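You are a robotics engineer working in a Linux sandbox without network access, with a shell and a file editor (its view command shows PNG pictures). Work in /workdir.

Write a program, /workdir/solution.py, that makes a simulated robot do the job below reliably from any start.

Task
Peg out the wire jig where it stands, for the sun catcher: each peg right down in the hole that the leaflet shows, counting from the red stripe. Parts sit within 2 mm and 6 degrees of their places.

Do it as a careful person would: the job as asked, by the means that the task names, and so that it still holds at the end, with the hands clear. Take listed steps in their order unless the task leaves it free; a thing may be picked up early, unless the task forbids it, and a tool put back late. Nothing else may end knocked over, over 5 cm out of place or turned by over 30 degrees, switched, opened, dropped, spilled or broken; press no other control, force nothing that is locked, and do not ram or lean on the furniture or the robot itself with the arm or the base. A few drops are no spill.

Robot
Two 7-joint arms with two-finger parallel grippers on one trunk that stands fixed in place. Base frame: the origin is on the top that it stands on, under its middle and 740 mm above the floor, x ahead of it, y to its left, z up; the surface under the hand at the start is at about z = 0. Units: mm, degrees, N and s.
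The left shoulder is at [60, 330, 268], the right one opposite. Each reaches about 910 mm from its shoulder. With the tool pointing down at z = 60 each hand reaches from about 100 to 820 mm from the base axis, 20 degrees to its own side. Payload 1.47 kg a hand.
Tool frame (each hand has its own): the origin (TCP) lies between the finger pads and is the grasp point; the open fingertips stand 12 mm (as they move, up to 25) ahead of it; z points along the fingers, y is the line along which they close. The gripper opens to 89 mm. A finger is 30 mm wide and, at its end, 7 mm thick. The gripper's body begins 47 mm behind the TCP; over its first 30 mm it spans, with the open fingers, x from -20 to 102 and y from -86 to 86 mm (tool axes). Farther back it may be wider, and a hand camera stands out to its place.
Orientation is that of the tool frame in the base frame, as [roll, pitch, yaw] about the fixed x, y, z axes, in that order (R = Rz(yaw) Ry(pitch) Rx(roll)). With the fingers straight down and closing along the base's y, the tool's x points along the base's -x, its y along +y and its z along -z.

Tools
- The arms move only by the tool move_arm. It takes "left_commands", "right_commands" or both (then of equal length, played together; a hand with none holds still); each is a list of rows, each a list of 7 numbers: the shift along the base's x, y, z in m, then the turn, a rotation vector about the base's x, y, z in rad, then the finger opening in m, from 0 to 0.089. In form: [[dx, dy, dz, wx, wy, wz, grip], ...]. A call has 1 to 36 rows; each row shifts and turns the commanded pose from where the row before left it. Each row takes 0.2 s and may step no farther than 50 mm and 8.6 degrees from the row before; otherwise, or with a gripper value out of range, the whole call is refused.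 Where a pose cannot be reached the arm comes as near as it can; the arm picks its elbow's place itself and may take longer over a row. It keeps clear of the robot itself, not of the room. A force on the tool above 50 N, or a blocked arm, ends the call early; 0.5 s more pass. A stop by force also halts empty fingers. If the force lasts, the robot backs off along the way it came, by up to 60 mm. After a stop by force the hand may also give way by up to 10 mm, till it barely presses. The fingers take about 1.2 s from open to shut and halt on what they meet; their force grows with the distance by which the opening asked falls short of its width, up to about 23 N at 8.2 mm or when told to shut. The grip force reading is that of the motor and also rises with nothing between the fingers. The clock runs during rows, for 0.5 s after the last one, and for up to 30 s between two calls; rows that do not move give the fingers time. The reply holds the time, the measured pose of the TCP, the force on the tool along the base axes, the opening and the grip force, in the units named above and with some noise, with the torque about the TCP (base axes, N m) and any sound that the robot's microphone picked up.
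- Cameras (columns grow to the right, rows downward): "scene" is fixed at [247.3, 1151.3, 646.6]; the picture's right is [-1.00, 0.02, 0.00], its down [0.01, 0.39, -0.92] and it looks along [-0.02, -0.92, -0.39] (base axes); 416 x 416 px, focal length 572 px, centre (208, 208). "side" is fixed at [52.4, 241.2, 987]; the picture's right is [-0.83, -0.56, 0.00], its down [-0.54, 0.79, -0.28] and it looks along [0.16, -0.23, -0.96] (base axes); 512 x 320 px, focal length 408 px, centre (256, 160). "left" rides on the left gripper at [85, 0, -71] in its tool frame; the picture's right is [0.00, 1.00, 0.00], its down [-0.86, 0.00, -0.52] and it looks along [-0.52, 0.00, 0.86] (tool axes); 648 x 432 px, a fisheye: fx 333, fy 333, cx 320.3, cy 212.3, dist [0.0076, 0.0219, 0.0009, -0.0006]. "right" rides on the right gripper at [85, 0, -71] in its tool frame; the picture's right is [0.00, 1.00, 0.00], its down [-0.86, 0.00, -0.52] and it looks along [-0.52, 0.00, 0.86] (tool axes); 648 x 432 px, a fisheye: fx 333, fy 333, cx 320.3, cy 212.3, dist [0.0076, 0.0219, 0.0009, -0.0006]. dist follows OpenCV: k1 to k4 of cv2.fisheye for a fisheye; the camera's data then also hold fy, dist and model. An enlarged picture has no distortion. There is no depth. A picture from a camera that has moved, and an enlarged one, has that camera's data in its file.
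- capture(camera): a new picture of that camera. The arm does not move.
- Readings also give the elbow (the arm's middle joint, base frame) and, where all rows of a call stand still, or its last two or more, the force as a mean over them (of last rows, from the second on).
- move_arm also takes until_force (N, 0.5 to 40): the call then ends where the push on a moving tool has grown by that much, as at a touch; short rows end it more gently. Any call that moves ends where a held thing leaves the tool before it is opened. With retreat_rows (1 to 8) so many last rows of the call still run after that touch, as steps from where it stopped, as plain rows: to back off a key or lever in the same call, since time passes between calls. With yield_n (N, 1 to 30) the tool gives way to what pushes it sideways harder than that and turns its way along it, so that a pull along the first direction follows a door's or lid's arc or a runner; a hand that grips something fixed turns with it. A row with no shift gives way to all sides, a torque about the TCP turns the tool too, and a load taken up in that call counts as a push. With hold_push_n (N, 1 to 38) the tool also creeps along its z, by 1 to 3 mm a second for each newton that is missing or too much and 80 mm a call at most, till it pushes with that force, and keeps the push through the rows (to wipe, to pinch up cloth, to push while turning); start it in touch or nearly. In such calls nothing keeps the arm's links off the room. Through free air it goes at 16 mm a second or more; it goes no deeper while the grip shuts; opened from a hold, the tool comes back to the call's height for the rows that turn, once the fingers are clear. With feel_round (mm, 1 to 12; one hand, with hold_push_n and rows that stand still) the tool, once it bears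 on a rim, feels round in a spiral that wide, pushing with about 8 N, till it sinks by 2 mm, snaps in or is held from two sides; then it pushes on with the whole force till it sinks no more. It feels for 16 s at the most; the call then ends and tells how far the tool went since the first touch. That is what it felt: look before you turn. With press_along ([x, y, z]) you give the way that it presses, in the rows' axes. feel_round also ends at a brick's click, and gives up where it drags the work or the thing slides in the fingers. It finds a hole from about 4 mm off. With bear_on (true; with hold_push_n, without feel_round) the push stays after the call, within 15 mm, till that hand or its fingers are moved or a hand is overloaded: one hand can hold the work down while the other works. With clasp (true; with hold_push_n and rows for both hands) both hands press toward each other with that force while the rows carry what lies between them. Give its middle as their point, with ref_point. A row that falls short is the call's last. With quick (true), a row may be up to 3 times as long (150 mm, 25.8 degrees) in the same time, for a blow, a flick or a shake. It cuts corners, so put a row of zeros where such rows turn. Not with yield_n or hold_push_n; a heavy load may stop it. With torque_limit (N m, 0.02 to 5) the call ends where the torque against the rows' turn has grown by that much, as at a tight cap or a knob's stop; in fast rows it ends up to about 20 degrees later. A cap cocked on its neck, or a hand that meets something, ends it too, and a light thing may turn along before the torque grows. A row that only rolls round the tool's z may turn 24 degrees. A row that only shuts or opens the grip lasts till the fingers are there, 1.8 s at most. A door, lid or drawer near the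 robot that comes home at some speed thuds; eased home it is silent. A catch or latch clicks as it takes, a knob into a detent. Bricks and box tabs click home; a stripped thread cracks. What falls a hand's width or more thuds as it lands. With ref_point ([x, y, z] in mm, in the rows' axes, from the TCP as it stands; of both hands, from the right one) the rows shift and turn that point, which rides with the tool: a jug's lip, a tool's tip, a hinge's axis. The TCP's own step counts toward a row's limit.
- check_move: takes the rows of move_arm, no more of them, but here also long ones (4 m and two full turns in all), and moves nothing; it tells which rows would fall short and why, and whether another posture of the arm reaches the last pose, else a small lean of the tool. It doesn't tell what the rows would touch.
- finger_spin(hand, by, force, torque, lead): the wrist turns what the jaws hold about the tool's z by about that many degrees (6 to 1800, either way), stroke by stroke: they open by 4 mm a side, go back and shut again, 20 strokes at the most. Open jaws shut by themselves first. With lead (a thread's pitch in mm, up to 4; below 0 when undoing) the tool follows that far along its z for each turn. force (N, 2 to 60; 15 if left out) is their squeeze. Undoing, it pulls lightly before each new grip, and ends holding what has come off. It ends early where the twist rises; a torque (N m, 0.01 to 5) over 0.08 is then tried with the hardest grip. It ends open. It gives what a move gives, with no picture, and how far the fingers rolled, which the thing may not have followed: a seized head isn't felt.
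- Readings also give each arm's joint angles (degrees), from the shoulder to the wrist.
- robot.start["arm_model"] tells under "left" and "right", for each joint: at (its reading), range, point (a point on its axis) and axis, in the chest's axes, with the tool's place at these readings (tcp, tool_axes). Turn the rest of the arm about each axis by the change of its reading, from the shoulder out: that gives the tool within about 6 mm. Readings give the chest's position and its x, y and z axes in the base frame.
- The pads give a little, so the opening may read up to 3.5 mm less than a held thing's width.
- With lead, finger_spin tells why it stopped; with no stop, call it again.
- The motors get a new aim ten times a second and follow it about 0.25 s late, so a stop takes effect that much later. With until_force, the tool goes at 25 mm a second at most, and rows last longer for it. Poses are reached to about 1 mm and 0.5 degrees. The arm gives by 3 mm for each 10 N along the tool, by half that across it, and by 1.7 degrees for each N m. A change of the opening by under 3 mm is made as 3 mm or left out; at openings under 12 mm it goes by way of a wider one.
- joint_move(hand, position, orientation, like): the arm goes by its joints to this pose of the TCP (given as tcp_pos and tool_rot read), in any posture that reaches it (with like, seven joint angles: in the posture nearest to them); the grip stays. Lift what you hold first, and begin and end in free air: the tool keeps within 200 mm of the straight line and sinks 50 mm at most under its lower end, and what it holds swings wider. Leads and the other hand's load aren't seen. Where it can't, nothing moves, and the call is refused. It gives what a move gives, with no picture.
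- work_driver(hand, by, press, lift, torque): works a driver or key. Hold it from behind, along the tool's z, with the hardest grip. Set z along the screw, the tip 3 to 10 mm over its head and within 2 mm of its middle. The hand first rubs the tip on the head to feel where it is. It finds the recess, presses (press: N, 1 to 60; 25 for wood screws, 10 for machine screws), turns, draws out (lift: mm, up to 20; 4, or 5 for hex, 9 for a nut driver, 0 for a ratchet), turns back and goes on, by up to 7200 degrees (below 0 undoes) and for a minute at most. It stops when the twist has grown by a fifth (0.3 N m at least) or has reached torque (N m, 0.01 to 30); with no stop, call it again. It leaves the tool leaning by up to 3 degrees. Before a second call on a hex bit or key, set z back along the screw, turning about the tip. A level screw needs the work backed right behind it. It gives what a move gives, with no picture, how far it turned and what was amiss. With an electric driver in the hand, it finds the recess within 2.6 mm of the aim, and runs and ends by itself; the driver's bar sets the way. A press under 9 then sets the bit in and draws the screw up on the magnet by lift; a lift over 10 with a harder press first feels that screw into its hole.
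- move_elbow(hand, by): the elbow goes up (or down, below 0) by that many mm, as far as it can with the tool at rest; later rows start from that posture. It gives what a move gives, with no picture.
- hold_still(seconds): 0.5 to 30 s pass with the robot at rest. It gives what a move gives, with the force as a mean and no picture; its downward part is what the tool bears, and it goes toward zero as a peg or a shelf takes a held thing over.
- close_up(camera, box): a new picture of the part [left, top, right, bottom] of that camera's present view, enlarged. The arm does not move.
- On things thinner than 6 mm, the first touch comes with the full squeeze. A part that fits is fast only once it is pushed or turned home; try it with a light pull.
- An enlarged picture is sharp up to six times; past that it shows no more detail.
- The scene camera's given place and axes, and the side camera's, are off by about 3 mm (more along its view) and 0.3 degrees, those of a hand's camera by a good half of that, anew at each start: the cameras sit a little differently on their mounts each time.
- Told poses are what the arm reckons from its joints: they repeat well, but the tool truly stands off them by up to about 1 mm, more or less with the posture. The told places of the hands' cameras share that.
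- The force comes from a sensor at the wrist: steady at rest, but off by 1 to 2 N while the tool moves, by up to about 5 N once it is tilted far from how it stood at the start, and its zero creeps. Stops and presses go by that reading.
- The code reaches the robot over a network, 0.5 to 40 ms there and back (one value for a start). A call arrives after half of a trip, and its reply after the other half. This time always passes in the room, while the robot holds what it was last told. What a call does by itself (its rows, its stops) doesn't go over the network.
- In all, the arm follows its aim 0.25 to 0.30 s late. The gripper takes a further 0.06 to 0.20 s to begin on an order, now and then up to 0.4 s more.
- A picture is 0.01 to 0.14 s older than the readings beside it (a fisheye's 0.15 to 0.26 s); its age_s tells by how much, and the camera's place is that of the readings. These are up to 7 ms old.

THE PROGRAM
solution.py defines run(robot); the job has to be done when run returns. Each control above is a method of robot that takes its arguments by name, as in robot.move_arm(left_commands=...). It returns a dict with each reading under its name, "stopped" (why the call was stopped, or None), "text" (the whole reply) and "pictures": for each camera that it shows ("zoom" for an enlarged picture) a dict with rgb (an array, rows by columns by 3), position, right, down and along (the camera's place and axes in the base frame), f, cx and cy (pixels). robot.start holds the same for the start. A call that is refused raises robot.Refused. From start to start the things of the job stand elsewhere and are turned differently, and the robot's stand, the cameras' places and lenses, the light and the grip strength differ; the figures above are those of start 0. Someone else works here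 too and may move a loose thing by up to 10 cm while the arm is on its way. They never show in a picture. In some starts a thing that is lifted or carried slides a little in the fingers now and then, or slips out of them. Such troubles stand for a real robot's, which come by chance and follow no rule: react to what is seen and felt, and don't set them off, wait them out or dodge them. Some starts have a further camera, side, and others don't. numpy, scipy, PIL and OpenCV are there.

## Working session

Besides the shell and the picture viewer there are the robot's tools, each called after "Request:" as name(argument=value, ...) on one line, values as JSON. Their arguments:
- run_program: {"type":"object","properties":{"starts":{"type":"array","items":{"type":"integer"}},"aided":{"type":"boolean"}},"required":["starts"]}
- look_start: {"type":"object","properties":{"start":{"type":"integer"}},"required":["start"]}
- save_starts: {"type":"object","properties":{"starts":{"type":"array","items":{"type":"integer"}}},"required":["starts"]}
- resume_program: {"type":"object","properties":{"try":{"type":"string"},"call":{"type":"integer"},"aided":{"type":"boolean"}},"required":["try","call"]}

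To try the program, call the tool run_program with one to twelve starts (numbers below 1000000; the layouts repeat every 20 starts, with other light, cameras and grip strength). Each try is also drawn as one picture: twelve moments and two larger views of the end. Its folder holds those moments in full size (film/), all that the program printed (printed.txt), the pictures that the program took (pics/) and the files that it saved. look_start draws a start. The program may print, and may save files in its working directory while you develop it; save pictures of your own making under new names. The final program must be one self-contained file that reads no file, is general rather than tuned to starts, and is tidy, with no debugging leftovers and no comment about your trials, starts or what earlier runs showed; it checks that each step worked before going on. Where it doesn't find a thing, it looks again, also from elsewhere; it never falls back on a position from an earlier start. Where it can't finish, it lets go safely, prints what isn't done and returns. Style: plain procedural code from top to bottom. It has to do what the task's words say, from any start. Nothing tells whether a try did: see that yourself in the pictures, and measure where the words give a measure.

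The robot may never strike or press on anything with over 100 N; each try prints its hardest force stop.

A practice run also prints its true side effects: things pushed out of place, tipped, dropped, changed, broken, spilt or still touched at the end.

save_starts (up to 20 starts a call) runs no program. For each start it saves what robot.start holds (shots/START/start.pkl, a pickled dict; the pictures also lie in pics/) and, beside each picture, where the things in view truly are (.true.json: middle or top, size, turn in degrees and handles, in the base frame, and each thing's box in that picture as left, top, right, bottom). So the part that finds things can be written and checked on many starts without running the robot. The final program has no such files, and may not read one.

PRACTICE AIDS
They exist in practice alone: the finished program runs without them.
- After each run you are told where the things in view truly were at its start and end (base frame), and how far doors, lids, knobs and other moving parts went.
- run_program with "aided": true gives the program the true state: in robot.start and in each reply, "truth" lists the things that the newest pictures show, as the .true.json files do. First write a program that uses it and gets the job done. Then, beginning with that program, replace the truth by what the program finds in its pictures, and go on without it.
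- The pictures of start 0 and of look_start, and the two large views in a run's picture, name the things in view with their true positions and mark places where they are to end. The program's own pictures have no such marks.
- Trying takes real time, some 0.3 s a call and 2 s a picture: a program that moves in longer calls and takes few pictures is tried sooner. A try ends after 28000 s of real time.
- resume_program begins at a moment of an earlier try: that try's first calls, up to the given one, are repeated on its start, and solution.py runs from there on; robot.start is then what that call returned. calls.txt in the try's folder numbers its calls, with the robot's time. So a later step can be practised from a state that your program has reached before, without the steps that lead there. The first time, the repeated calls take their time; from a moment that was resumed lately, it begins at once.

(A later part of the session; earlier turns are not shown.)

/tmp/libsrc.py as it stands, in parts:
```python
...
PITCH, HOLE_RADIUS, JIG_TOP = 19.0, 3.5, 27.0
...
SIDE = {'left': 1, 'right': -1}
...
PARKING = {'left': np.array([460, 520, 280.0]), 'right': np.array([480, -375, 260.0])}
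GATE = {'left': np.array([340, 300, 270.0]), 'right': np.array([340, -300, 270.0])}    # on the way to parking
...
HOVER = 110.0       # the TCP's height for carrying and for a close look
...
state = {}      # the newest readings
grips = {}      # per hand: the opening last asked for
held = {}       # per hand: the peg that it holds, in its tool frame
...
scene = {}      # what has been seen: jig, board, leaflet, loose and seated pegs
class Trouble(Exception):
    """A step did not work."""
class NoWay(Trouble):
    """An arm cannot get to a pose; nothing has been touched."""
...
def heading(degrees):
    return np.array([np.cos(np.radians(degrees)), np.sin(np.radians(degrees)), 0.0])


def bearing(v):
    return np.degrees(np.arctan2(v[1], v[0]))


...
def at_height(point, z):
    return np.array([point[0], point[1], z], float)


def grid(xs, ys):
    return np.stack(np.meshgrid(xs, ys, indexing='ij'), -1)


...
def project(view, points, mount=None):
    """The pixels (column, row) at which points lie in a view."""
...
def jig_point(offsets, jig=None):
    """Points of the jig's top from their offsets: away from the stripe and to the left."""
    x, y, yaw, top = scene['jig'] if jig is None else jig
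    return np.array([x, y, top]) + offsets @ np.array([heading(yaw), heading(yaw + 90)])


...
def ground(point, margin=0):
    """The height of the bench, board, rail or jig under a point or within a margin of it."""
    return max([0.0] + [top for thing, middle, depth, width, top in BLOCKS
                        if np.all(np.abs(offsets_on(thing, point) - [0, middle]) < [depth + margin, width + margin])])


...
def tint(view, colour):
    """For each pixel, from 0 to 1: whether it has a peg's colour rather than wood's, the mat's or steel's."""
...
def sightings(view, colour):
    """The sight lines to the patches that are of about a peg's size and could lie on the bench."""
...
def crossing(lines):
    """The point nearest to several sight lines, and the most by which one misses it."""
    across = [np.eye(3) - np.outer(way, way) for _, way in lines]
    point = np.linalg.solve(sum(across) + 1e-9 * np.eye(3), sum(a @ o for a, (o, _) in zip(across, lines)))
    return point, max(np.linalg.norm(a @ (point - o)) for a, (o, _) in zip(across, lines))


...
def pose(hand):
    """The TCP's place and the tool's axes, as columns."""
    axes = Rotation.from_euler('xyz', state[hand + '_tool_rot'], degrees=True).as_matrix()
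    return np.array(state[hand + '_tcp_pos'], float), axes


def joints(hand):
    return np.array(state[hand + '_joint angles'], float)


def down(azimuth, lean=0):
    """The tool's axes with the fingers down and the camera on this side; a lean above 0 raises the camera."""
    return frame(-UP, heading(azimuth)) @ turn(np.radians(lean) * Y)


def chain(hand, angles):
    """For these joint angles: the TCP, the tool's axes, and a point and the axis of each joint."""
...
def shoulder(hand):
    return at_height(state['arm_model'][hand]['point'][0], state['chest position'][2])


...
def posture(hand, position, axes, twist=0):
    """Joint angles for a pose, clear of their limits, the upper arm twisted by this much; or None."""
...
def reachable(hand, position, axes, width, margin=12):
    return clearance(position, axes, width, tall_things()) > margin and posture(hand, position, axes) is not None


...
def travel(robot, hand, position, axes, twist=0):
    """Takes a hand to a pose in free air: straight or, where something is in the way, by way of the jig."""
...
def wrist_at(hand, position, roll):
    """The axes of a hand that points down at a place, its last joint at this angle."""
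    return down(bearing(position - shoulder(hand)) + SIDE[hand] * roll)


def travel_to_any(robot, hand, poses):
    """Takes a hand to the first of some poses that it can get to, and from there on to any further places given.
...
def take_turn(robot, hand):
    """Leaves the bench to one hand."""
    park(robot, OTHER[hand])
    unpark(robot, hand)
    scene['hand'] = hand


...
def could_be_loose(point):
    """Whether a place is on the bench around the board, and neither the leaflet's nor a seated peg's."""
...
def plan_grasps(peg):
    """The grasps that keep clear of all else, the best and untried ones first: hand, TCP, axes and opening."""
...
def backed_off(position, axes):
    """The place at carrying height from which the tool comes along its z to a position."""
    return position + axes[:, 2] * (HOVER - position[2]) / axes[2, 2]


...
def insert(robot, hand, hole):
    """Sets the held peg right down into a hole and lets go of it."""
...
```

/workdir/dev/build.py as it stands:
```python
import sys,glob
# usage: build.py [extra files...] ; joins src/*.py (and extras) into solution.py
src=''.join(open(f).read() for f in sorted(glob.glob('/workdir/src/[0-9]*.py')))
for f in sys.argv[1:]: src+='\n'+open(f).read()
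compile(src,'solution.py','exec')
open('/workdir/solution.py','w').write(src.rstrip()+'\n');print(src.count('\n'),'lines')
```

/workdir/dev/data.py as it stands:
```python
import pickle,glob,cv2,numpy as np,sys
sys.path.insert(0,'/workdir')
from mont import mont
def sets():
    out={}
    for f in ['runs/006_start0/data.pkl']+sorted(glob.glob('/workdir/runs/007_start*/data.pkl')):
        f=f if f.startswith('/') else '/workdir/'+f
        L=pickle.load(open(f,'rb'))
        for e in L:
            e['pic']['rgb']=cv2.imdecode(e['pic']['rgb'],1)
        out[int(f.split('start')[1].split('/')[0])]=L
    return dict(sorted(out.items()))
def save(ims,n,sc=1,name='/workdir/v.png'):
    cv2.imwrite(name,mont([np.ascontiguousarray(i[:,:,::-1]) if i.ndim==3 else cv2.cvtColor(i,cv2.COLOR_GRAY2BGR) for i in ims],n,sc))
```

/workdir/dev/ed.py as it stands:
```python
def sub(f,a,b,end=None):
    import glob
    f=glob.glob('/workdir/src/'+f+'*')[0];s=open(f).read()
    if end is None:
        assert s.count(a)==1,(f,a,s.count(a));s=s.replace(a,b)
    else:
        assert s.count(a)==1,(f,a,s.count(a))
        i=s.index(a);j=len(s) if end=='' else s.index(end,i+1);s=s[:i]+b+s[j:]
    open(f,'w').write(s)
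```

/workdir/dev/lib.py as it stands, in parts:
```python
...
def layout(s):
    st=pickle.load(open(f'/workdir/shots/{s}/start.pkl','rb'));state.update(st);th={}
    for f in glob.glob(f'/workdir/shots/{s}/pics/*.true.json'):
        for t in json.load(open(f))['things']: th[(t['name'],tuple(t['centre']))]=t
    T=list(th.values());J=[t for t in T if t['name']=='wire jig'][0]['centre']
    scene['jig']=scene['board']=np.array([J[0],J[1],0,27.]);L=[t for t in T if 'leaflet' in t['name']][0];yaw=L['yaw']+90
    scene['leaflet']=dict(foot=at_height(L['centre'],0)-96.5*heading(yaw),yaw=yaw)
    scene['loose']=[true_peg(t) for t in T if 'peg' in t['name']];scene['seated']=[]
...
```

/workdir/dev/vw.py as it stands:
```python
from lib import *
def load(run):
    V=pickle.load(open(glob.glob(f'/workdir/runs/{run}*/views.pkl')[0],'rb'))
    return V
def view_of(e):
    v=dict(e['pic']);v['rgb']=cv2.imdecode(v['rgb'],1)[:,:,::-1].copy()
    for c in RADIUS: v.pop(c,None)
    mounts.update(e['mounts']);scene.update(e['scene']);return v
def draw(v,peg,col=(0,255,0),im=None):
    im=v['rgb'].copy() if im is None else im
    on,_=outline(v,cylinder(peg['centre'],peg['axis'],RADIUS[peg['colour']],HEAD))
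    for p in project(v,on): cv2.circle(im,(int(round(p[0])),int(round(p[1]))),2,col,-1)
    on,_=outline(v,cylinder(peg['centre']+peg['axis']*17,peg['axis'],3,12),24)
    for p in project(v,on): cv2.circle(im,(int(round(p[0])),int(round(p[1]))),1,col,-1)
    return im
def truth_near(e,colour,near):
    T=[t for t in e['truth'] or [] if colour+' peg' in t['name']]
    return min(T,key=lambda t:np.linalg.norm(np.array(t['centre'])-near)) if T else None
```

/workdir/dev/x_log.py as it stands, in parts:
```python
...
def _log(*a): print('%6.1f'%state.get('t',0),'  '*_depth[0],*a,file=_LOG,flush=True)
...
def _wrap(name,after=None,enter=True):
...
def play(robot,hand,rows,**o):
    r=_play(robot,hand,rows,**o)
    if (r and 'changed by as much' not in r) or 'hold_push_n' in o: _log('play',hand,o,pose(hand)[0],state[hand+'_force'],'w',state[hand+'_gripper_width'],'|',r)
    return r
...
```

```bash
cd /workdir && grep -h '!! travel' runs/01[4-6]*/log.txt | grep -v 'left the tool' | cut -c8-140 | sed 's/^ *//' | sort | uniq -c | sort -rn | head -20; grep -B2 -A2 '!! travel' runs/016_start38/log.txt | grep -v travel | cut -c1-150; cat > /tmp/t8.py <<'EOF'
import re,glob,numpy as np
for f in sorted(glob.glob('/workdir/runs/01[4-9]*/log.txt')):
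    P=[]
    for l in open(f):
        if '-> survey' in l: P=[(c,np.array(x.split(),float)) for c,x in re.findall(r"'([brg])\[(.*?)\]'",l)]
        m=re.search(r'inspect (\w)\w+ c\[(.*?)\]',l)
        if m:
            d=min([np.linalg.norm((np.array(m[2].split(),float)-p)[:2]) for c,p in P if c==m[1]],default=999)
            if d>8: print(f[14:-8],l[:90].strip(),round(d))
EOF
python /tmp/t8.py
```

```text
     12 !! travel the left arm cannot go to [ 398. -260.  110.]: it found no way there; nothing moved
      7 !! travel the right hand has no free way to [230.  60. 270.]
      7 !! travel the right hand has no free way to [210. -30. 270.]
      6 !! travel the right hand has no free way to [270.  20. 270.]
      5 !! travel the right hand has no free way to [260. -90. 270.]
      4 !! travel the left arm cannot go to [ 113. -227.  110.]: it found no way there; nothing moved
      2 !! travel the left arm cannot go to [ 118. -223.  110.]: it found no way there; nothing moved
      1 !! travel the right hand has no free way to [ 340. -300.  270.]
      1 !! travel the right arm cannot go to [148. 179. 110.]: it found no way there; nothing moved
      1 !! travel the right arm cannot go to [119. 155. 110.]: it found no way there; nothing moved
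      1 !! travel the left hand has no free way to [497. 151. 110.]
      1 !! travel the left hand has no free way to [495. 153. 110.]
      1 !! travel the left arm cannot go to [ 118. -222.  110.]: it found no way there; nothing moved
      1 !! travel the left arm cannot go to [ 116. -229.  110.]: it found no way there; nothing moved
 211.1         short by 2.9 F [0.1, 0.0, 0.5] True
 215.8  fill_hole  red (0, 2)
 236.6     -> inspect red c[ 397.4 -259.7   35.8] a[   0    0 -100] f1.00 true d[ 0.6 -0.3  0.2] tilt 0
 246.3         short by -0.4 F [0.1, -0.5, 0.0] False
015_start7 530.4     -> inspect gold c[120.  154.2   5.5] a[-92 -39   0] f0.99 true d[0.5 0.1 0.5] t 133
015_start7 635.5     -> inspect gold c[119.4 152.6   6.6] a[ 80 -60   0] f0.98 true d[-0.2  0.1 -0.6 51
016_start38 397.3     -> inspect gold c[183.3 -88.8   6.5] a[-65  76   0] f0.85 true d[ 0.6 -0.8 -0.5 158
016_start38 434.5     -> inspect gold c[169.2 -77.7   6. ] a[99 11  0] f0.90 true d[ 0.8  0.  -0. ] t 155
```

```bash
cd /workdir && cat > /tmp/t9.py <<'EOF'
import sys; sys.path.insert(0,'/workdir/dev')
from lib import *
seen=set()
for s in range(20):
    layout(s)
    for f in glob.glob(f'/workdir/shots/{s}/pics/*.true.json'):
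        for t in json.load(open(f))['things']:
            if t['centre'][2]>300 and t['name'] not in seen: seen.add(t['name']);print(s,scene['jig'],t)
layout(7);print(chain('right',joints('right'))[0],chain('right',joints('right'))[2])
for h in SIDE:
    for p,tw in((PARKING[h],-52),(GATE[h],0),(np.array([280,0,340.]),0)):
        q=posture(h,p,wrist_at(h,p,-120),tw);print(h,p,chain(h,q)[2][3:].round().tolist())
print({k:v for k,v in state['pictures']['scene'].items() if k!='rgb'})
cv2.imwrite('/tmp/a.png',np.hstack([cv2.resize(cv2.imread(f),(640,640)) for f in('/workdir/runs/015_start7/film/00_0s.png','/workdir/runs/015_start7/film/01_40s.png')]))
EOF
timeout 200 python /tmp/t9.py
```

```text
9 [330.  35.   0.  27.] {'name': 'teal project board', 'centre': [580.0, 240.0, 692.0], 'size': [700.0, 290.0, 23.0], 'yaw': -90.0, 'tilt': 0, 'foot_top_z': [680.0, 703.0], 'box': [0, 0, 19, 14]}
[502.77  -5.22 275.86] [[  60.   -330.    268.  ]
 [  60.   -330.    268.  ]
 [ 133.85 -308.72  550.74]
 [ 172.63 -275.68  538.17]
 [ 444.83  -54.33  522.67]
 [ 444.83  -54.33  522.67]
 [ 502.68   -5.    425.66]]
left [460. 520. 280.] [[59.0, 379.0, 562.0], [387.0, 497.0, 527.0], [387.0, 497.0, 527.0], [460.0, 520.0, 430.0]]
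left [340. 300. 270.] [[-85.0, 345.0, 528.0], [264.0, 308.0, 517.0], [264.0, 308.0, 517.0], [340.0, 300.0, 420.0]]
left [280.   0. 340.] [[43.0, 355.0, 564.0], [238.0, 63.0, 587.0], [238.0, 63.0, 587.0], [280.0, 0.0, 490.0]]
right [ 480. -375.  260.] [[57.0, -400.0, 557.0], [404.0, -383.0, 507.0], [404.0, -383.0, 507.0], [480.0, -375.0, 410.0]]
right [ 340. -300.  270.] [[-85.0, -345.0, 528.0], [264.0, -308.0, 517.0], [264.0, -308.0, 517.0], [340.0, -300.0, 420.0]]
right [280.   0. 340.] [[43.0, -355.0, 564.0], [238.0, -63.0, 587.0], [238.0, -63.0, 587.0], [280.0, 0.0, 490.0]]
{'position': array([123.4, 992.3, 381.8]), 'right': array([-0.99, -0.15,  0.  ]), 'down': array([-0.04,  0.24, -0.97]), 'along': array([ 0.14, -0.96, -0.24]), 'f': 421.1, 'cx': 208.0, 'cy': 208.0, 'age_s': 0.107}
```

View /tmp/a.png

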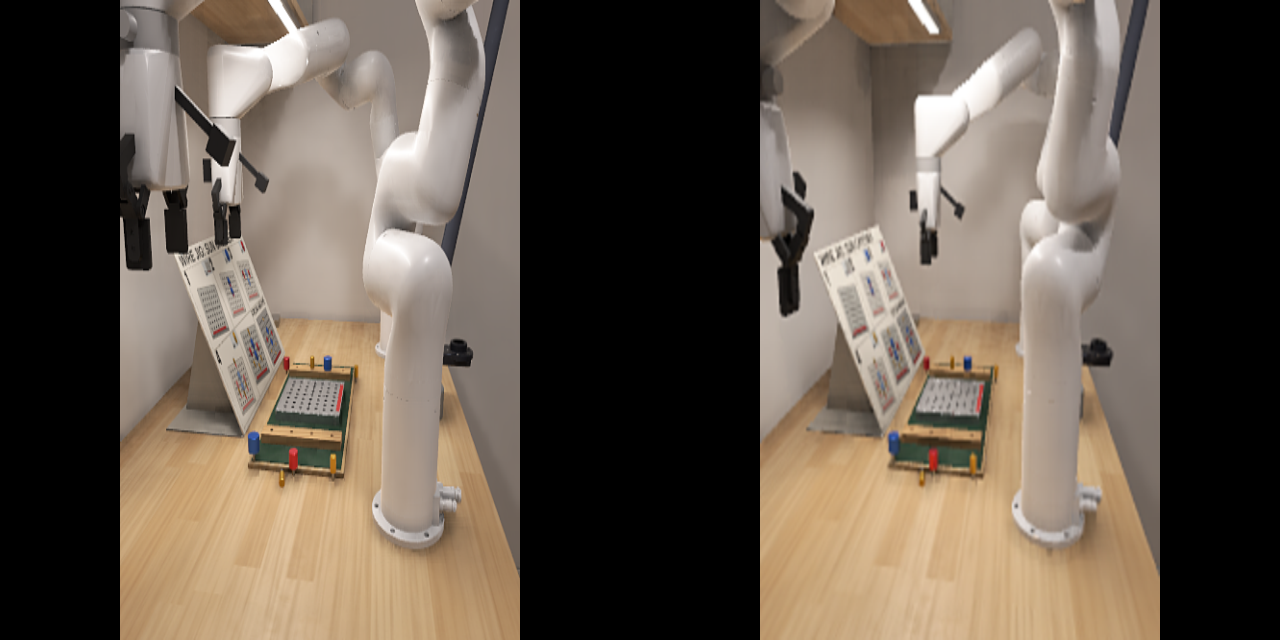

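```bash
cd /workdir && cat > /tmp/e6.py <<'EOF'
import sys; sys.path.insert(0,'/workdir/dev')
from ed import sub
sub('80','''    for hand, position, axes, opening in itertools.islice(plan_grasps(peg), 20):
''','''    refusals = dict.fromkeys(SIDE, 0)
    for hand, position, axes, opening in (grasp for grasp in plan_grasps(peg) if refusals[grasp[0]] < 12):
        try:
            take_turn(robot, hand)
            travel_to_any(robot, hand, [(backed_off(position, axes), axes, position)])
            break
        except NoWay:
            refusals[hand] += 1
    else:
        raise Trouble(f'no hand gets to the {peg["colour"]} peg at {np.round(peg["centre"])}')
''',"    scene['tried'].append(")
EOF
python /tmp/e6.py; cat > dev/x_drop.py <<'EOF'
_ins=insert;_drops=[0];_rng=[None]
def insert(robot,hand,hole):
    if _rng[0] is None: _rng[0]=np.random.default_rng(int(abs(scene['jig'][0]*1000)))
    rng=_rng[0]
    if _drops[0]<6 and rng.random()<0.2+0.07*len(scene['seated']):
        _drops[0]+=1
        p=at_height(jig_point(np.array([rng.uniform(-60,50),rng.uniform(-125,125)])),HOVER);v=heading(rng.uniform(0,360))*rng.uniform(2,9)
        travel(robot,hand,p-4*v,down(bearing(wrist_at(hand,p,joints(hand)[6])[:,0])))
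        grips[hand]=state[hand+'_gripper_width']+14
        play(robot,hand,[[*map(float,v/1000),0,0,0,grips[hand]/1000]]*6)
        _log('DROP',held[hand]['colour'],p)
        raise Trouble('test drop')
    return _ins(robot,hand,hole)
_wrap('make_room')
EOF
python dev/build.py dev/x_log.py dev/x_drop.py
```

```text
1512 lines
```

Request:
run_program(starts=[21,22,36,45], aided=true)

```text
start 21: the program ran to its end; ended at 1314 s after 1153 calls; force stops 0; side effects: none; picture: runs/017_start21/film.png
truly, at the start (base frame, mm): large blue peg middle [296.0, 135.0, 28.0], turned -105.0 degrees; large blue peg middle [179.0, -175.0, 28.0], turned 37.0 degrees; medium red peg middle [194.0, 118.0, 28.0], turned -25.0 degrees; medium red peg middle [340.0, -182.0, 17.0], turned 74.0 degrees; small gold peg middle [151.0, 135.0, 28.0], turned 41.0 degrees; small gold peg middle [252.0, 80.0, 30.0], turned -90.0 degrees; small gold peg middle [116.0, -152.0, 17.0], turned -176.0 degrees; small gold peg middle [267.0, -168.0, 28.0], turned -177.0 degrees; jig leaflet middle [468.0, -13.0, 133.0], turned -89.0 degrees; wire jig middle [230.0, -65.0, 19.0], turned -90.0 degrees; orange thread cone middle [590.0, 313.0, 38.0], turned 90.0 degrees; blue thread cone middle [607.0, 255.0, 38.0], turned 90.0 degrees; green project board middle [230.0, -65.0, 13.0], turned -90.0 degrees; green thread cone middle [605.0, 370.0, 38.0], turned 90.0 degrees; beeswax cake middle [485.0, 460.0, 7.0], turned 90.0 degrees; ribbon reel middle [580.0, 455.0, 11.0], turned 90.0 degrees
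truly, at the end (base frame, mm): large blue peg middle [249.0, -65.0, 32.0], turned -59.0 degrees; large blue peg middle [212.0, -64.0, 32.0], turned -143.0 degrees; medium red peg middle [230.0, -103.0, 32.0], turned -55.0 degrees; medium red peg middle [231.0, -26.0, 32.0], turned 22.0 degrees; small gold peg middle [192.0, -103.0, 32.0], turned -152.0 degrees; small gold peg middle [174.0, -65.0, 32.0], turned -104.0 degrees; small gold peg middle [242.0, -126.0, 44.0], turned 167.0 degrees; small gold peg middle [232.0, 0.0, 44.0], turned -167.0 degrees; brass wire reel middle [595.0, -445.0, 15.0], turned 90.0 degrees; beeswax cake middle [485.0, 460.0, 7.0], turned 90.0 degrees; ribbon reel middle [580.0, 455.0, 11.0], turned 90.0 degrees; silver wire reel middle [580.0, -530.0, 15.0], turned 90.0 degrees; green thread cone middle [605.0, 370.0, 38.0], turned 90.0 degrees; steel bench block middle [480.0, -610.0, 10.0], turned 98.0 degrees; orange thread cone middle [590.0, 313.0, 38.0], turned 90.0 degrees; copper wire reel middle [590.0, -615.0, 15.0], turned 90.0 degrees
Taking stock: test drop.
Taking stock: test drop.
Taking stock: test drop.
Taking stock: test drop.
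Taking stock: test drop.
Taking stock: test drop.
Taking stock: no loose gold peg is in sight.
Taking stock: no loose gold peg is in sight.
Taking stock: no loose gold peg is in sight.
Taking stock: no loose gold peg is in sight.
Taking stock: no loose gold peg is in sight.
Taking stock: no loose gold peg is in sight.
Taking stock: no loose gold peg is in sight.
Taking stock: no loose gold peg is in sight.
Taking stock: no loose gold peg is in sight.
Not done: the gold peg for row 2 from the stripe, hole 2 from the left.
Not done: the gold peg for row 7 from the stripe, hole 4 from the left.

start 22: the program ran to its end; ended at 1390 s after 1132 calls; force stops 0; side effects: none; picture: runs/017_start22/film.png
truly, at the start (base frame, mm): large blue peg middle [405.0, 202.0, 28.0], turned -170.0 degrees; large blue peg middle [310.0, -22.0, 28.0], turned 113.0 degrees; medium red peg middle [281.0, 300.0, 28.0], turned -36.0 degrees; medium red peg middle [445.0, -3.0, 17.0], turned -13.0 degrees; small gold peg middle [237.0, 277.0, 28.0], turned -168.0 degrees; small gold peg middle [352.0, 230.0, 30.0], turned -90.0 degrees; small gold peg middle [263.0, -60.0, 30.0], turned -90.0 degrees; small gold peg middle [353.0, -60.0, 30.0], turned -90.0 degrees; wire jig middle [330.0, 85.0, 19.0], turned -90.0 degrees; jig leaflet middle [591.0, 35.0, 133.0], turned -90.0 degrees; green project board middle [330.0, 85.0, 13.0], turned -90.0 degrees; beeswax cake middle [585.0, 610.0, 7.0], turned 90.0 degrees
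truly, at the end (base frame, mm): large blue peg middle [350.0, 85.0, 32.0], turned -130.0 degrees; large blue peg middle [312.0, 86.0, 32.0], turned 127.0 degrees; medium red peg middle [330.0, 123.0, 32.0], turned -125.0 degrees; medium red peg middle [330.0, 47.0, 32.0], turned 2.0 degrees; small gold peg middle [388.0, 86.0, 32.0], turned -138.0 degrees; small gold peg middle [293.0, 48.0, 32.0], turned 42.0 degrees; small gold peg middle [293.0, 123.0, 32.0], turned -164.0 degrees; small gold peg middle [274.0, 86.0, 32.0], turned 129.0 degrees; steel bench block middle [580.0, -460.0, 10.0], turned 98.0 degrees; beeswax cake middle [585.0, 610.0, 7.0], turned 90.0 degrees; silver wire reel middle [680.0, -380.0, 15.0], turned 90.0 degrees; copper wire reel middle [690.0, -465.0, 15.0], turned 90.0 degrees; brass wire reel middle [695.0, -295.0, 15.0], turned 90.0 degrees; orange thread cone middle [690.0, 463.0, 38.0], turned 90.0 degrees; green thread cone middle [705.0, 520.0, 38.0], turned 90.0 degrees; ribbon reel middle [680.0, 605.0, 11.0], turned 90.0 degrees
Taking stock: test drop.
Taking stock: the right hand did not get to [263. -59. 110.] (stopped in row 2 (right hand): the held thing left the tool; the commanded pose is now the measured one).
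Taking stock: test drop.
Taking stock: the right arm was stopped on its way: stopped (right hand): the held thing left the tool; the commanded pose is now the measured one.
Taking stock: test drop.
Taking stock: test drop.
Taking stock: test drop.
Taking stock: the right arm was stopped on its way: stopped (right hand): the held thing left the tool; the commanded pose is now the measured one.
Done: every peg stands in its hole.

start 36: the program ran to its end; ended at 1165 s after 932 calls; force stops 0; side effects: none; picture: runs/017_start36/film.png
truly, at the start (base frame, mm): large blue peg middle [349.0, 198.0, 28.0], turned -123.0 degrees; large blue peg middle [258.0, -160.0, 30.0], turned -90.0 degrees; medium red peg middle [257.0, 104.0, 28.0], turned -134.0 degrees; medium red peg middle [348.0, -160.0, 30.0], turned -90.0 degrees; small gold peg middle [166.0, 197.0, 17.0], turned -110.0 degrees; small gold peg middle [292.0, 194.0, 28.0], turned -60.0 degrees; small gold peg middle [213.0, -160.0, 30.0], turned -90.0 degrees; small gold peg middle [303.0, -160.0, 30.0], turned -90.0 degrees; jig leaflet middle [528.0, 18.0, 133.0], turned -97.0 degrees; wire jig middle [280.0, -15.0, 19.0], turned -90.0 degrees; green project board middle [280.0, -15.0, 13.0], turned -90.0 degrees; orange thread cone middle [640.0, 363.0, 38.0], turned 90.0 degrees; blue thread cone middle [657.0, 305.0, 38.0], turned 90.0 degrees; beeswax cake middle [535.0, 510.0, 7.0], turned 90.0 degrees; green thread cone middle [655.0, 420.0, 38.0], turned 90.0 degrees
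truly, at the end (base frame, mm): large blue peg middle [300.0, -15.0, 32.0], turned 163.0 degrees; large blue peg middle [262.0, -15.0, 32.0], turned -75.0 degrees; medium red peg middle [281.0, -53.0, 32.0], turned -105.0 degrees; medium red peg middle [280.0, 23.0, 32.0], turned 101.0 degrees; small gold peg middle [243.0, -53.0, 32.0], turned -116.0 degrees; small gold peg middle [338.0, -15.0, 32.0], turned -169.0 degrees; small gold peg middle [224.0, -15.0, 32.0], turned 167.0 degrees; small gold peg middle [243.0, 23.0, 32.0], turned -74.0 degrees; beeswax cake middle [535.0, 510.0, 7.0], turned 90.0 degrees; brass wire reel middle [645.0, -395.0, 15.0], turned 90.0 degrees; silver wire reel middle [630.0, -480.0, 15.0], turned 90.0 degrees; steel bench block middle [530.0, -560.0, 10.0], turned 98.0 degrees; green thread cone middle [655.0, 420.0, 38.0], turned 90.0 degrees; orange thread cone middle [640.0, 363.0, 38.0], turned 90.0 degrees; copper wire reel middle [640.0, -565.0, 15.0], turned 90.0 degrees; blue thread cone middle [657.0, 305.0, 38.0], turned 90.0 degrees
Taking stock: test drop.
Taking stock: test drop.
Taking stock: test drop.
Taking stock: there is no blue peg at [260. -11.  23.].
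Taking stock: test drop.
Taking stock: test drop.
Taking stock: test drop.
Done: every peg stands in its hole.

start 45: the program ran to its end; ended at 1174 s after 1022 calls; force stops 0; side effects: none; picture: runs/017_start45/film.png
truly, at the start (base frame, mm): large blue peg middle [250.0, 202.0, 28.0], turned -109.0 degrees; large blue peg middle [158.0, -160.0, 30.0], turned -90.0 degrees; medium red peg middle [145.0, 181.0, 28.0], turned 62.0 degrees; medium red peg middle [236.0, -125.0, 28.0], turned 168.0 degrees; small gold peg middle [83.0, 140.0, 28.0], turned -7.0 degrees; small gold peg middle [207.0, 159.0, 28.0], turned 84.0 degrees; small gold peg middle [118.0, -179.0, 30.0], turned 8.0 degrees; small gold peg middle [178.0, -124.0, 28.0], turned 87.0 degrees; jig leaflet middle [410.0, -29.0, 133.0], turned -89.0 degrees; green thread cone middle [555.0, 420.0, 38.0], turned 90.0 degrees; orange thread cone middle [540.0, 363.0, 38.0], turned 90.0 degrees; beeswax cake middle [435.0, 510.0, 7.0], turned 90.0 degrees; ribbon reel middle [530.0, 505.0, 11.0], turned 90.0 degrees; blue thread cone middle [557.0, 305.0, 38.0], turned 90.0 degrees; wire jig middle [180.0, -15.0, 19.0], turned -90.0 degrees; green project board middle [180.0, -15.0, 13.0], turned -90.0 degrees
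truly, at the end (base frame, mm): large blue peg middle [199.0, -14.0, 32.0], turned -109.0 degrees; large blue peg middle [161.0, -15.0, 32.0], turned -120.0 degrees; medium red peg middle [180.0, -52.0, 32.0], turned 47.0 degrees; medium red peg middle [180.0, 24.0, 32.0], turned -87.0 degrees; small gold peg middle [222.0, 29.0, 44.0], turned -56.0 degrees; small gold peg middle [123.0, -15.0, 32.0], turned -21.0 degrees; small gold peg middle [142.0, 24.0, 32.0], turned -100.0 degrees; small gold peg middle [142.0, -53.0, 32.0], turned 102.0 degrees; brass wire reel middle [545.0, -395.0, 15.0], turned 90.0 degrees; silver wire reel middle [530.0, -480.0, 15.0], turned 90.0 degrees; beeswax cake middle [435.0, 510.0, 7.0], turned 90.0 degrees; ribbon reel middle [530.0, 505.0, 11.0], turned 90.0 degrees; green thread cone middle [555.0, 420.0, 38.0], turned 90.0 degrees; orange thread cone middle [540.0, 363.0, 38.0], turned 90.0 degrees; steel bench block middle [430.0, -560.0, 10.0], turned 98.0 degrees; copper wire reel middle [540.0, -565.0, 15.0], turned 90.0 degrees
Taking stock: the right hand has no free way to [158. -19. 110.].
Taking stock: test drop.
Taking stock: the left hand has no free way to [120.  21. 110.].
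Taking stock: the left hand has no free way to [136. -36. 110.].
Taking stock: the left hand cannot get to where it is needed.
Taking stock: the left hand has no free way to [131. -61. 110.].
Taking stock: no loose gold peg is in sight.
Taking stock: no loose gold peg is in sight.
Taking stock: no loose gold peg is in sight.
Taking stock: no loose gold peg is in sight.
Taking stock: no loose gold peg is in sight.
Taking stock: no loose gold peg is in sight.
Not done: the gold peg for row 7 from the stripe, hole 4 from the left.
```

```bash
cd /workdir; for s in 21 45; do echo == $s; grep -E "DROP|inspect|!!|hand_over|put_down|make_room|survey|review|fill_hole" runs/017_start$s/log.txt | grep -v "test drop" | sed -E "s/\(\{'foot.*\}, //" | awk '$1<900' | cut -c1-150 | uniq -f1 -c | cut -c6-; done
```

```text
== 21
 1   30.6   -> survey ['b[294. 136.  29.]', 'b[ 180. -175.   28.]', 'r[ 343. -182.   17.]', 'r[191. 119.  31.]', 'g[ 269. -168.   30.]', 'g[250.  81.  35
 1   78.1  fill_hole  blue (-1, 0)
 1   86.3     -> inspect blue c[ 178.9 -175.6   33.6] a[   0    0 -100] f1.00 true d[0.1 0.6 0.4] tilt 0
 1  107.8    DROP blue [187.3  13.9 110. ]
 1  117.0   -> review 0
 1  139.7   -> survey ['b[295. 134.  32.]', 'b[248.  31.  23.]', 'r[ 339. -183.   23.]', 'r[193. 118.  33.]', 'g[ 115. -153.   26.]', 'g[ 264. -169.   37
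 1  139.7  fill_hole  blue (-1, 0)
 1  147.8     -> inspect blue c[248.2  31.1  22.7] a[-64 -77   0] f0.94 true d[-0.3  0.5  0.3] tilt 90
 1  163.0    put_down  left
 1  185.3     -> inspect blue c[  32.1 -152.1   11.3] a[-89 -46   0] f0.83 true d[0.2 0.9 0.7] tilt 90
 1  201.4    hand_over  left
 1  257.7  fill_hole  blue (1, 0)
 1  267.1     -> inspect blue c[295.7 134.8  33.5] a[   0    0 -100] f0.99 true d[0.3 0.2 0.5] tilt 0
 1  300.6  fill_hole  red (0, -2)
 1  310.1     -> inspect red c[193.6 117.9  34.2] a[   0    0 -100] f0.98 true d[ 0.4  0.1 -0.2] tilt 0
 1  343.2  fill_hole  red (0, 2)
 1  351.0     -> inspect red c[ 339.7 -181.9   23.1] a[   0    0 -100] f0.98 true d[ 0.3 -0.1 -0.1] tilt 0
 1  371.9    DROP red [221.5 -12.5 110. ]
 1  380.8   -> review 3
 1  402.3   -> survey ['r[215. -17.  51.]', 'g[151. 135.  32.]', 'g[ 266. -169.   36.]', 'g[253.  80.  38.]', 'g[ 115. -152.   24.]'])
 1  402.3  fill_hole  red (0, 2)
 1  409.6     -> inspect red c[215.  -17.   50.2] a[   0    0 -100] f1.00 true d[ 0.   0.  -0.2] tilt 0
 1  443.4  fill_hole  gold (-3, 0)
 1  455.2     -> inspect gold c[252.2  80.1  36.1] a[   0    0 -100] f0.96 true d[-0.2 -0.1 -0.1] tilt 0
 1  509.3  fill_hole  gold (-2, -2)
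 1  519.0     -> inspect gold c[150.6 135.   34.1] a[   0    0 -100] f1.00 true d[ 0.4 -0.  -0.1] tilt 0
 1  538.0    DROP gold [214.5 -37.3 110. ]
 1  546.9   -> review 5
 1  568.7   -> survey ['g[192. -26.  32.]', 'g[ 116. -152.   25.]', 'g[ 266. -169.   35.]'])
 1  568.7  fill_hole  gold (-2, -2)
 1  579.0     -> inspect gold c[192.8 -24.6  33.3] a[ 91 -41   0] f0.89 true d[-0.3  0.1 -0.3] tilt 90
 1  594.5    put_down  right
 1  618.2     -> inspect gold c[ 368.8 -386.1    5.8] a[-65 -76   0] f0.97 true d[0.1 0.6 0.2] tilt 90
 1  637.4    hand_over  right
 1  696.0  fill_hole  gold (-2, 2)
 1  703.6     -> inspect gold c[ 115.6 -152.7   23.4] a[   0    0 -100] f0.87 true d[ 0.4  0.7 -0.4] tilt 0
 1  721.4    DROP gold [248.8 -42.7 110. ]
 1  730.4   -> review 6
 1  751.5   -> survey ['g[ 265. -168.   35.]'])
 1  751.5  fill_hole  gold (-2, 2)
 1  758.7     -> inspect gold c[ 267.  -168.8   33.6] a[   0    0 -100] f1.00 true d[-0.   0.8  0.4] tilt 0
 1  777.7    DROP gold [204.   11.2 110. ]
 1  786.9   -> review 6
 1  806.3   -> survey ['g[275. -43.  51.]'])
 1  806.3  fill_hole  gold (-2, 2)
 1  814.5     -> inspect gold c[275.7 -42.5  49.7] a[   0    0 -100] f0.94 true d[0.3 0.5 0.3] tilt 0
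 1  832.8    DROP gold [ 227.  -145.3  110. ]
 1  841.6   -> review 6
 1  860.8   -> survey [])
 1  860.8  fill_hole  gold (-2, 2)
 1  881.3     -> survey [])
 1  881.3    !! fill_hole no loose gold peg is in sight
 1  888.5   -> review 6
== 45
 1   35.3   -> survey ['b[ 158. -160.   38.]', 'b[250. 202.  32.]', 'r[ 236. -125.   34.]', 'r[145. 181.  32.]', 'g[ 178. -124.   35.]', 'g[ 117. -179.  
 1   84.7  fill_hole  blue (-1, 0)
 1   92.5     -> inspect blue c[ 157.4 -159.    35.9] a[   0    0 -100] f0.82 true d[ 0.6 -1.   0.1] tilt 0
 1  127.5  fill_hole  blue (1, 0)
 1  136.4     -> inspect blue c[249.4 202.1  34.2] a[   0    0 -100] f0.87 true d[ 0.6 -0.1 -0.2] tilt 0
 1  182.7  fill_hole  red (0, -2)
 1  195.7     -> inspect red c[145.2 180.8  33.7] a[   0    0 -100] f1.00 true d[-0.2  0.2  0.3] tilt 0
 1  228.9  fill_hole  red (0, 2)
 1  236.7     -> inspect red c[ 236.  -125.1   33.9] a[   0    0 -100] f0.99 true d[-0.   0.1  0.1] tilt 0
 1  273.1  fill_hole  gold (-3, 0)
 1  280.9     -> inspect gold c[ 83.4 139.9  33.9] a[   0    0 -100] f0.94 true d[-0.4  0.1  0.1] tilt 0
 1  295.6      !! travel the right hand has no free way to [158. -19. 110.]
 1  295.6    !! fill_hole the right hand has no free way to [158. -19. 110.]
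 1  295.6    put_down  right
27  309.4      !! travel the right hand has no free way to [180. -15. 170.]
 7  311.1        !! travel the right hand has no free way to [210. -30. 270.]
 7  311.1        !! travel the right hand has no free way to [150. -60. 270.]
 1  324.9   -> review 4
 1  343.5   -> survey ['g[ 178. -124.   36.]', 'g[208. 159.  34.]', 'g[ 20. 147.  22.]', 'g[ 117. -179.   37.]'])
 1  343.5  fill_hole  gold (-3, 0)
 2  345.1        !! travel the right hand has no free way to [ 20. 147. 110.]
 1  355.3     -> inspect gold c[ 20.5 145.2  22.8] a[   0    0 -100] f0.88 true d[-0.5 -0.2  0.2] tilt 0
 1  374.0    DROP gold [227.2  33.4 110. ]
 1  383.3   -> review 4
 1  405.2   -> survey ['g[208. 159.  35.]', 'g[ 178. -124.   35.]', 'g[ 118. -180.   36.]'])
 1  405.2  fill_hole  gold (-3, 0)
 1  412.6     -> inspect gold c[207.3 158.7  33.1] a[   0    0 -100] f0.98 true d[-0.3  0.3  0.9] tilt 0
 1  469.3  fill_hole  gold (-2, -2)
 1  477.2     -> inspect gold c[ 178.4 -124.    33.9] a[   0    0 -100] f1.00 true d[-0.4  0.   0.1] tilt 0
 1  523.1  fill_hole  gold (-2, 2)
 1  530.9     -> inspect gold c[ 117.9 -178.8   35.3] a[   0    0 -100] f0.94 true d[ 0.1 -0.2  0.7] tilt 2
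 1  545.5      !! travel the left hand has no free way to [120.  21. 110.]
 1  545.5    !! fill_hole the left hand has no free way to [120.  21. 110.]
 1  545.5    put_down  left
13  560.5      !! travel the left hand has no free way to [180. -14. 170.]
 1  568.5   -> review 6
 1  588.7   -> survey ['g[  18. -175.   23.]'])
 1  588.7  fill_hole  gold (-2, 2)
 1  590.4        !! travel the left hand has no free way to [  18. -175.  110.]
 1  599.5     -> inspect gold c[  18.6 -174.5   22.9] a[   0    0 -100] f0.86 true d[ 0.4 -0.5  0.1] tilt 0
 1  614.1      !! travel the left hand has no free way to [136. -36. 110.]
 1  614.1    !! fill_hole the left hand has no free way to [136. -36. 110.]
 1  614.1    put_down  left
13  629.0      !! travel the left hand has no free way to [180. -14. 170.]
 1  636.9   -> review 6
 1  656.7   -> survey ['g[  19. -174.   23.]'])
 1  656.7  fill_hole  gold (-2, 2)
 2  658.4        !! travel the left hand has no free way to [  19. -174.  110.]
 1  668.1     -> inspect gold c[  19.9 -173.9   22.7] a[   0    0 -100] f0.88 true d[ 0.1 -1.1  0.3] tilt 0
 1  684.1        !! travel the left hand has no free way to [143.  24. 107.]
 2  684.1        !! travel the left hand has no free way to [141.  25. 107.]
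 3  684.1        !! travel the left hand has no free way to [141.  24. 107.]
 2  684.1        !! travel the left hand has no free way to [141.  23. 107.]
 1  684.1        !! travel the left hand has no free way to [143.  26. 107.]
 1  684.1      !! insert the left hand cannot get to where it is needed
 1  684.1    !! fill_hole the left hand cannot get to where it is needed
 1  684.1    put_down  left
13  698.8      !! travel the left hand has no free way to [180. -14. 170.]
 1  706.7   -> review 6
 1  727.0   -> survey ['g[  19. -175.   22.]'])
 1  727.0  fill_hole  gold (-2, 2)
 1  728.7        !! travel the left hand has no free way to [  19. -175.  110.]
 1  739.2     -> inspect gold c[  19.2 -174.2   22.8] a[   0    0 -100] f0.88 true d[-0.2 -0.8  0.2] tilt 0
 1  755.8      !! travel the left hand has no free way to [131. -61. 110.]
 1  755.8    !! fill_hole the left hand has no free way to [131. -61. 110.]
 1  755.8    put_down  left
13  769.0      !! travel the left hand has no free way to [180. -14. 170.]
 1  776.9   -> review 6
 1  797.7   -> survey ['g[  20. -174.   22.]'])
 1  797.7  fill_hole  gold (-2, 2)
 1  799.4        !! travel the left hand has no free way to [  20. -174.  110.]
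 1  810.4     -> inspect gold c[  20.4 -173.8   22.6] a[   0    0 -100] f0.87 true d[ 0.6 -1.2  0.4] tilt 0
 1  851.2  fill_hole  gold (3, 0)
 1  874.1     -> survey [])
 1  874.1    !! fill_hole no loose gold peg is in sight
 1  881.7   -> review 7
```

```bash
cd /workdir && cat > /tmp/t10.py <<'EOF'
import sys; sys.path.insert(0,'/workdir/dev')
from vw import *
rows=[]
for r,Ps in(('017_start21',[[242,-126,50.],[232,0,50.]]),('017_start45',[[222,29,50.]])):
    V=load(r);S=[e for e in V if e['half'] is None][-6:]
    for P in map(np.array,Ps):
        tiles=[];L=[]
        for e in S:
            v=view_of(e);c=project(v,P).astype(int);R=28
            l=[(o,w) for o,w in sightings(v,'gold') if np.linalg.norm(np.cross(P-o,w))<12];L+=l[:1]
            im=np.vstack([cv2.copyMakeBorder(x,R,R,R,R,0)[max(c[1],0):max(c[1],0)+2*R,c[0]:c[0]+2*R] for x in(v['rgb'],np.dstack([(tint(v,'gold')*255).astype(np.uint8)]*3))])
            tiles.append(cv2.resize(im,(150,300),interpolation=cv2.INTER_NEAREST))
        print(r,P,len(L),crossing(L) if len(L)>1 else None);rows.append(np.hstack(tiles))
    del V
cv2.imwrite('/tmp/a.png',np.vstack(rows)[:,:,::-1])
EOF
timeout 200 python /tmp/t10.py
```

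```text
017_start21 [ 242. -126.   50.] 3 (array([ 239.63, -128.46,   53.71]), np.float64(1.3550043735168917))
017_start21 [232.   0.  50.] 4 (array([230.29,  -0.23,  53.92]), np.float64(1.811532192878617))
017_start45 [222.  29.  50.] 4 (array([221.36,  29.47,  54.16]), np.float64(0.9305217775532396))
```

View /tmp/a.png

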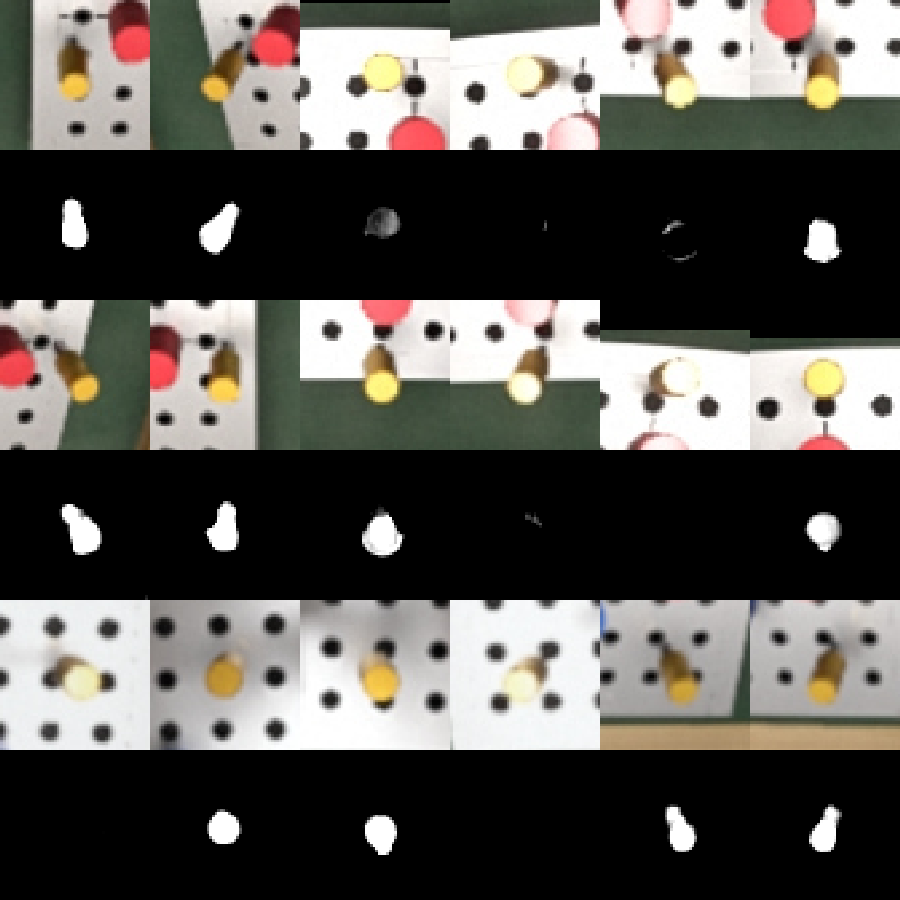

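```bash
cd /workdir && cat > /tmp/t11.py <<'EOF'
import sys,time; sys.path.insert(0,'/workdir/dev')
from lib import *
G=travel.__globals__;G['swing']=lambda *a: None
rng=np.random.default_rng(1)
for s in (5,10,17,7,3,11):
    layout(s);scene.update(hand='right',tried=[]);ok=n=0;t0=time.time();bad=[]
    while n<70:
        hand=rng.choice(list(SIDE));w=rng.choice([12,89]);state[hand+'_gripper_width']=w
        a=np.array([rng.uniform(60,scene['jig'][0]+170),scene['jig'][1]+rng.uniform(-300,300),110]),down(rng.uniform(0,360))
        b=(at_height(jig_point(rng.uniform(-57,57,2)),rng.choice([107,170])),down(rng.uniform(0,360)))
        if rng.random()<.5: a,b=b,a
        if not(reachable(hand,*a,w,9) and reachable(hand,*b,w)): continue
        q=posture(hand,*a);state[hand+'_joint angles']=q;state[hand+'_tcp_pos']=a[0];state[hand+'_tool_rot']=Rotation.from_matrix(a[1]).as_euler('xyz',degrees=True)
        n+=1
        try: travel(None,hand,*b);ok+=1
        except NoWay: bad.append((hand[0],a[0].round().tolist(),round(bearing(a[1][:,0])),b[0].round().tolist(),round(bearing(b[1][:,0])),int(w)))
    print(s,ok,'of',n,'%.2fs'%((time.time()-t0)/n),bad[:3])
EOF
timeout 250 python /tmp/t11.py | cut -c1-60; cat > /tmp/e7.py <<'EOF'
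import sys; sys.path.insert(0,'/workdir/dev')
from ed import sub
sub('60','def travel(','''def routes(hand, start, goal):
    """Ways from one posture to another: straight, then along the lane between the trunk and the leaflet.

    The wrist turns over the jig, where it has the most room.
    """
    yield [goal]
    here, there = chain(hand, start)[0], chain(hand, goal)[0]
    for lift in (0, 70) if 'jig' in scene else ():
        stops = []
        for y in (here[1], scene['jig'][1], there[1]):
            place = np.array([max(scene['jig'][0], 205), y, max(here[2], there[2]) + lift])
            angles = posture(hand, place, wrist_at(hand, place, 0))
            stops.append([] if angles is None else [angles[:6]])
        for first, last in itertools.product(([], stops[0]), ([], stops[2])):
            yield ([np.append(angles, start[6]) for angles in first + stops[1]]
                   + [np.append(angles, goal[6]) for angles in stops[1] + last] + [goal])


def travel(robot, hand, position, axes, twist=0):
    """Takes a hand to a pose in free air, by the first route that is free."""
    start, goal = joints(hand), posture(hand, position, axes, twist)
    if goal is None:
        raise NoWay(f'{np.round(position)} is out of the {hand} arm\\'s reach')
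    for route in routes(hand, start, goal):
''',"        way = [angles for a, b in zip(")
sub('40','''-4 < point[2] < 52 and angle''','''-4 < point[2] < HIGHEST and angle''')
sub('40','''-4 < point[2] < 52 and all''','''-4 < point[2] < HIGHEST and all''')
sub('00','''PITCH, HOLE_RADIUS''','''HIGHEST = 66.0      # that the middle of a loose peg's head can lie
PITCH, HOLE_RADIUS''')
sub('80','''    for spot in jig_point(grid(np.arange(-190''','''    for spot in at_height(scene['board'], 0) * Y + grid(np.arange(160, 460, 25), np.arange(-340, 341, 40)).reshape(-1, 2) @ [X, Y]:
        others = [np.linalg.norm((other['centre'] - spot)[:2]) for other in scene['loose']]
        room = np.linalg.norm((tall - spot)[:, :2], axis=1).min()
        if ground(spot, 50) == 0 and could_be_loose(spot) and min(others, default=99) > 65 and room > 90:
            stretch = abs(np.linalg.norm((spot - shoulder(hand))[:2]) - 450)
            cost = stretch + np.linalg.norm(spot - pose(hand)[0]) / 2 - 3 * min(room, 140)
''',"            options += [(cost, spot")
sub('80','''    for spot in at_height(scene['board'], 0) * Y + grid(np.arange(160, 460, 25), np.arange(-340, 341, 40)).reshape(-1, 2) @ [X, Y]:
''','''    for x, y in itertools.product(range(160, 460, 25), range(-350, 351, 35)):
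        spot = np.array([x, scene['board'][1] + y, 0])
''')
EOF
python /tmp/e7.py; timeout 300 python /tmp/t11.py
```

```text
5 70 of 70 0.02s []
10 69 of 70 0.02s [('r', [391.0, -347.0, 110.0], 19, [225.0,
17 70 of 70 0.02s []
7 70 of 70 0.02s []
3 70 of 70 0.02s []
11 70 of 70 0.02s []
5 70 of 70 0.02s []
10 70 of 70 0.02s []
17 70 of 70 0.02s []
7 70 of 70 0.02s []
3 70 of 70 0.02s []
11 70 of 70 0.02s []
```

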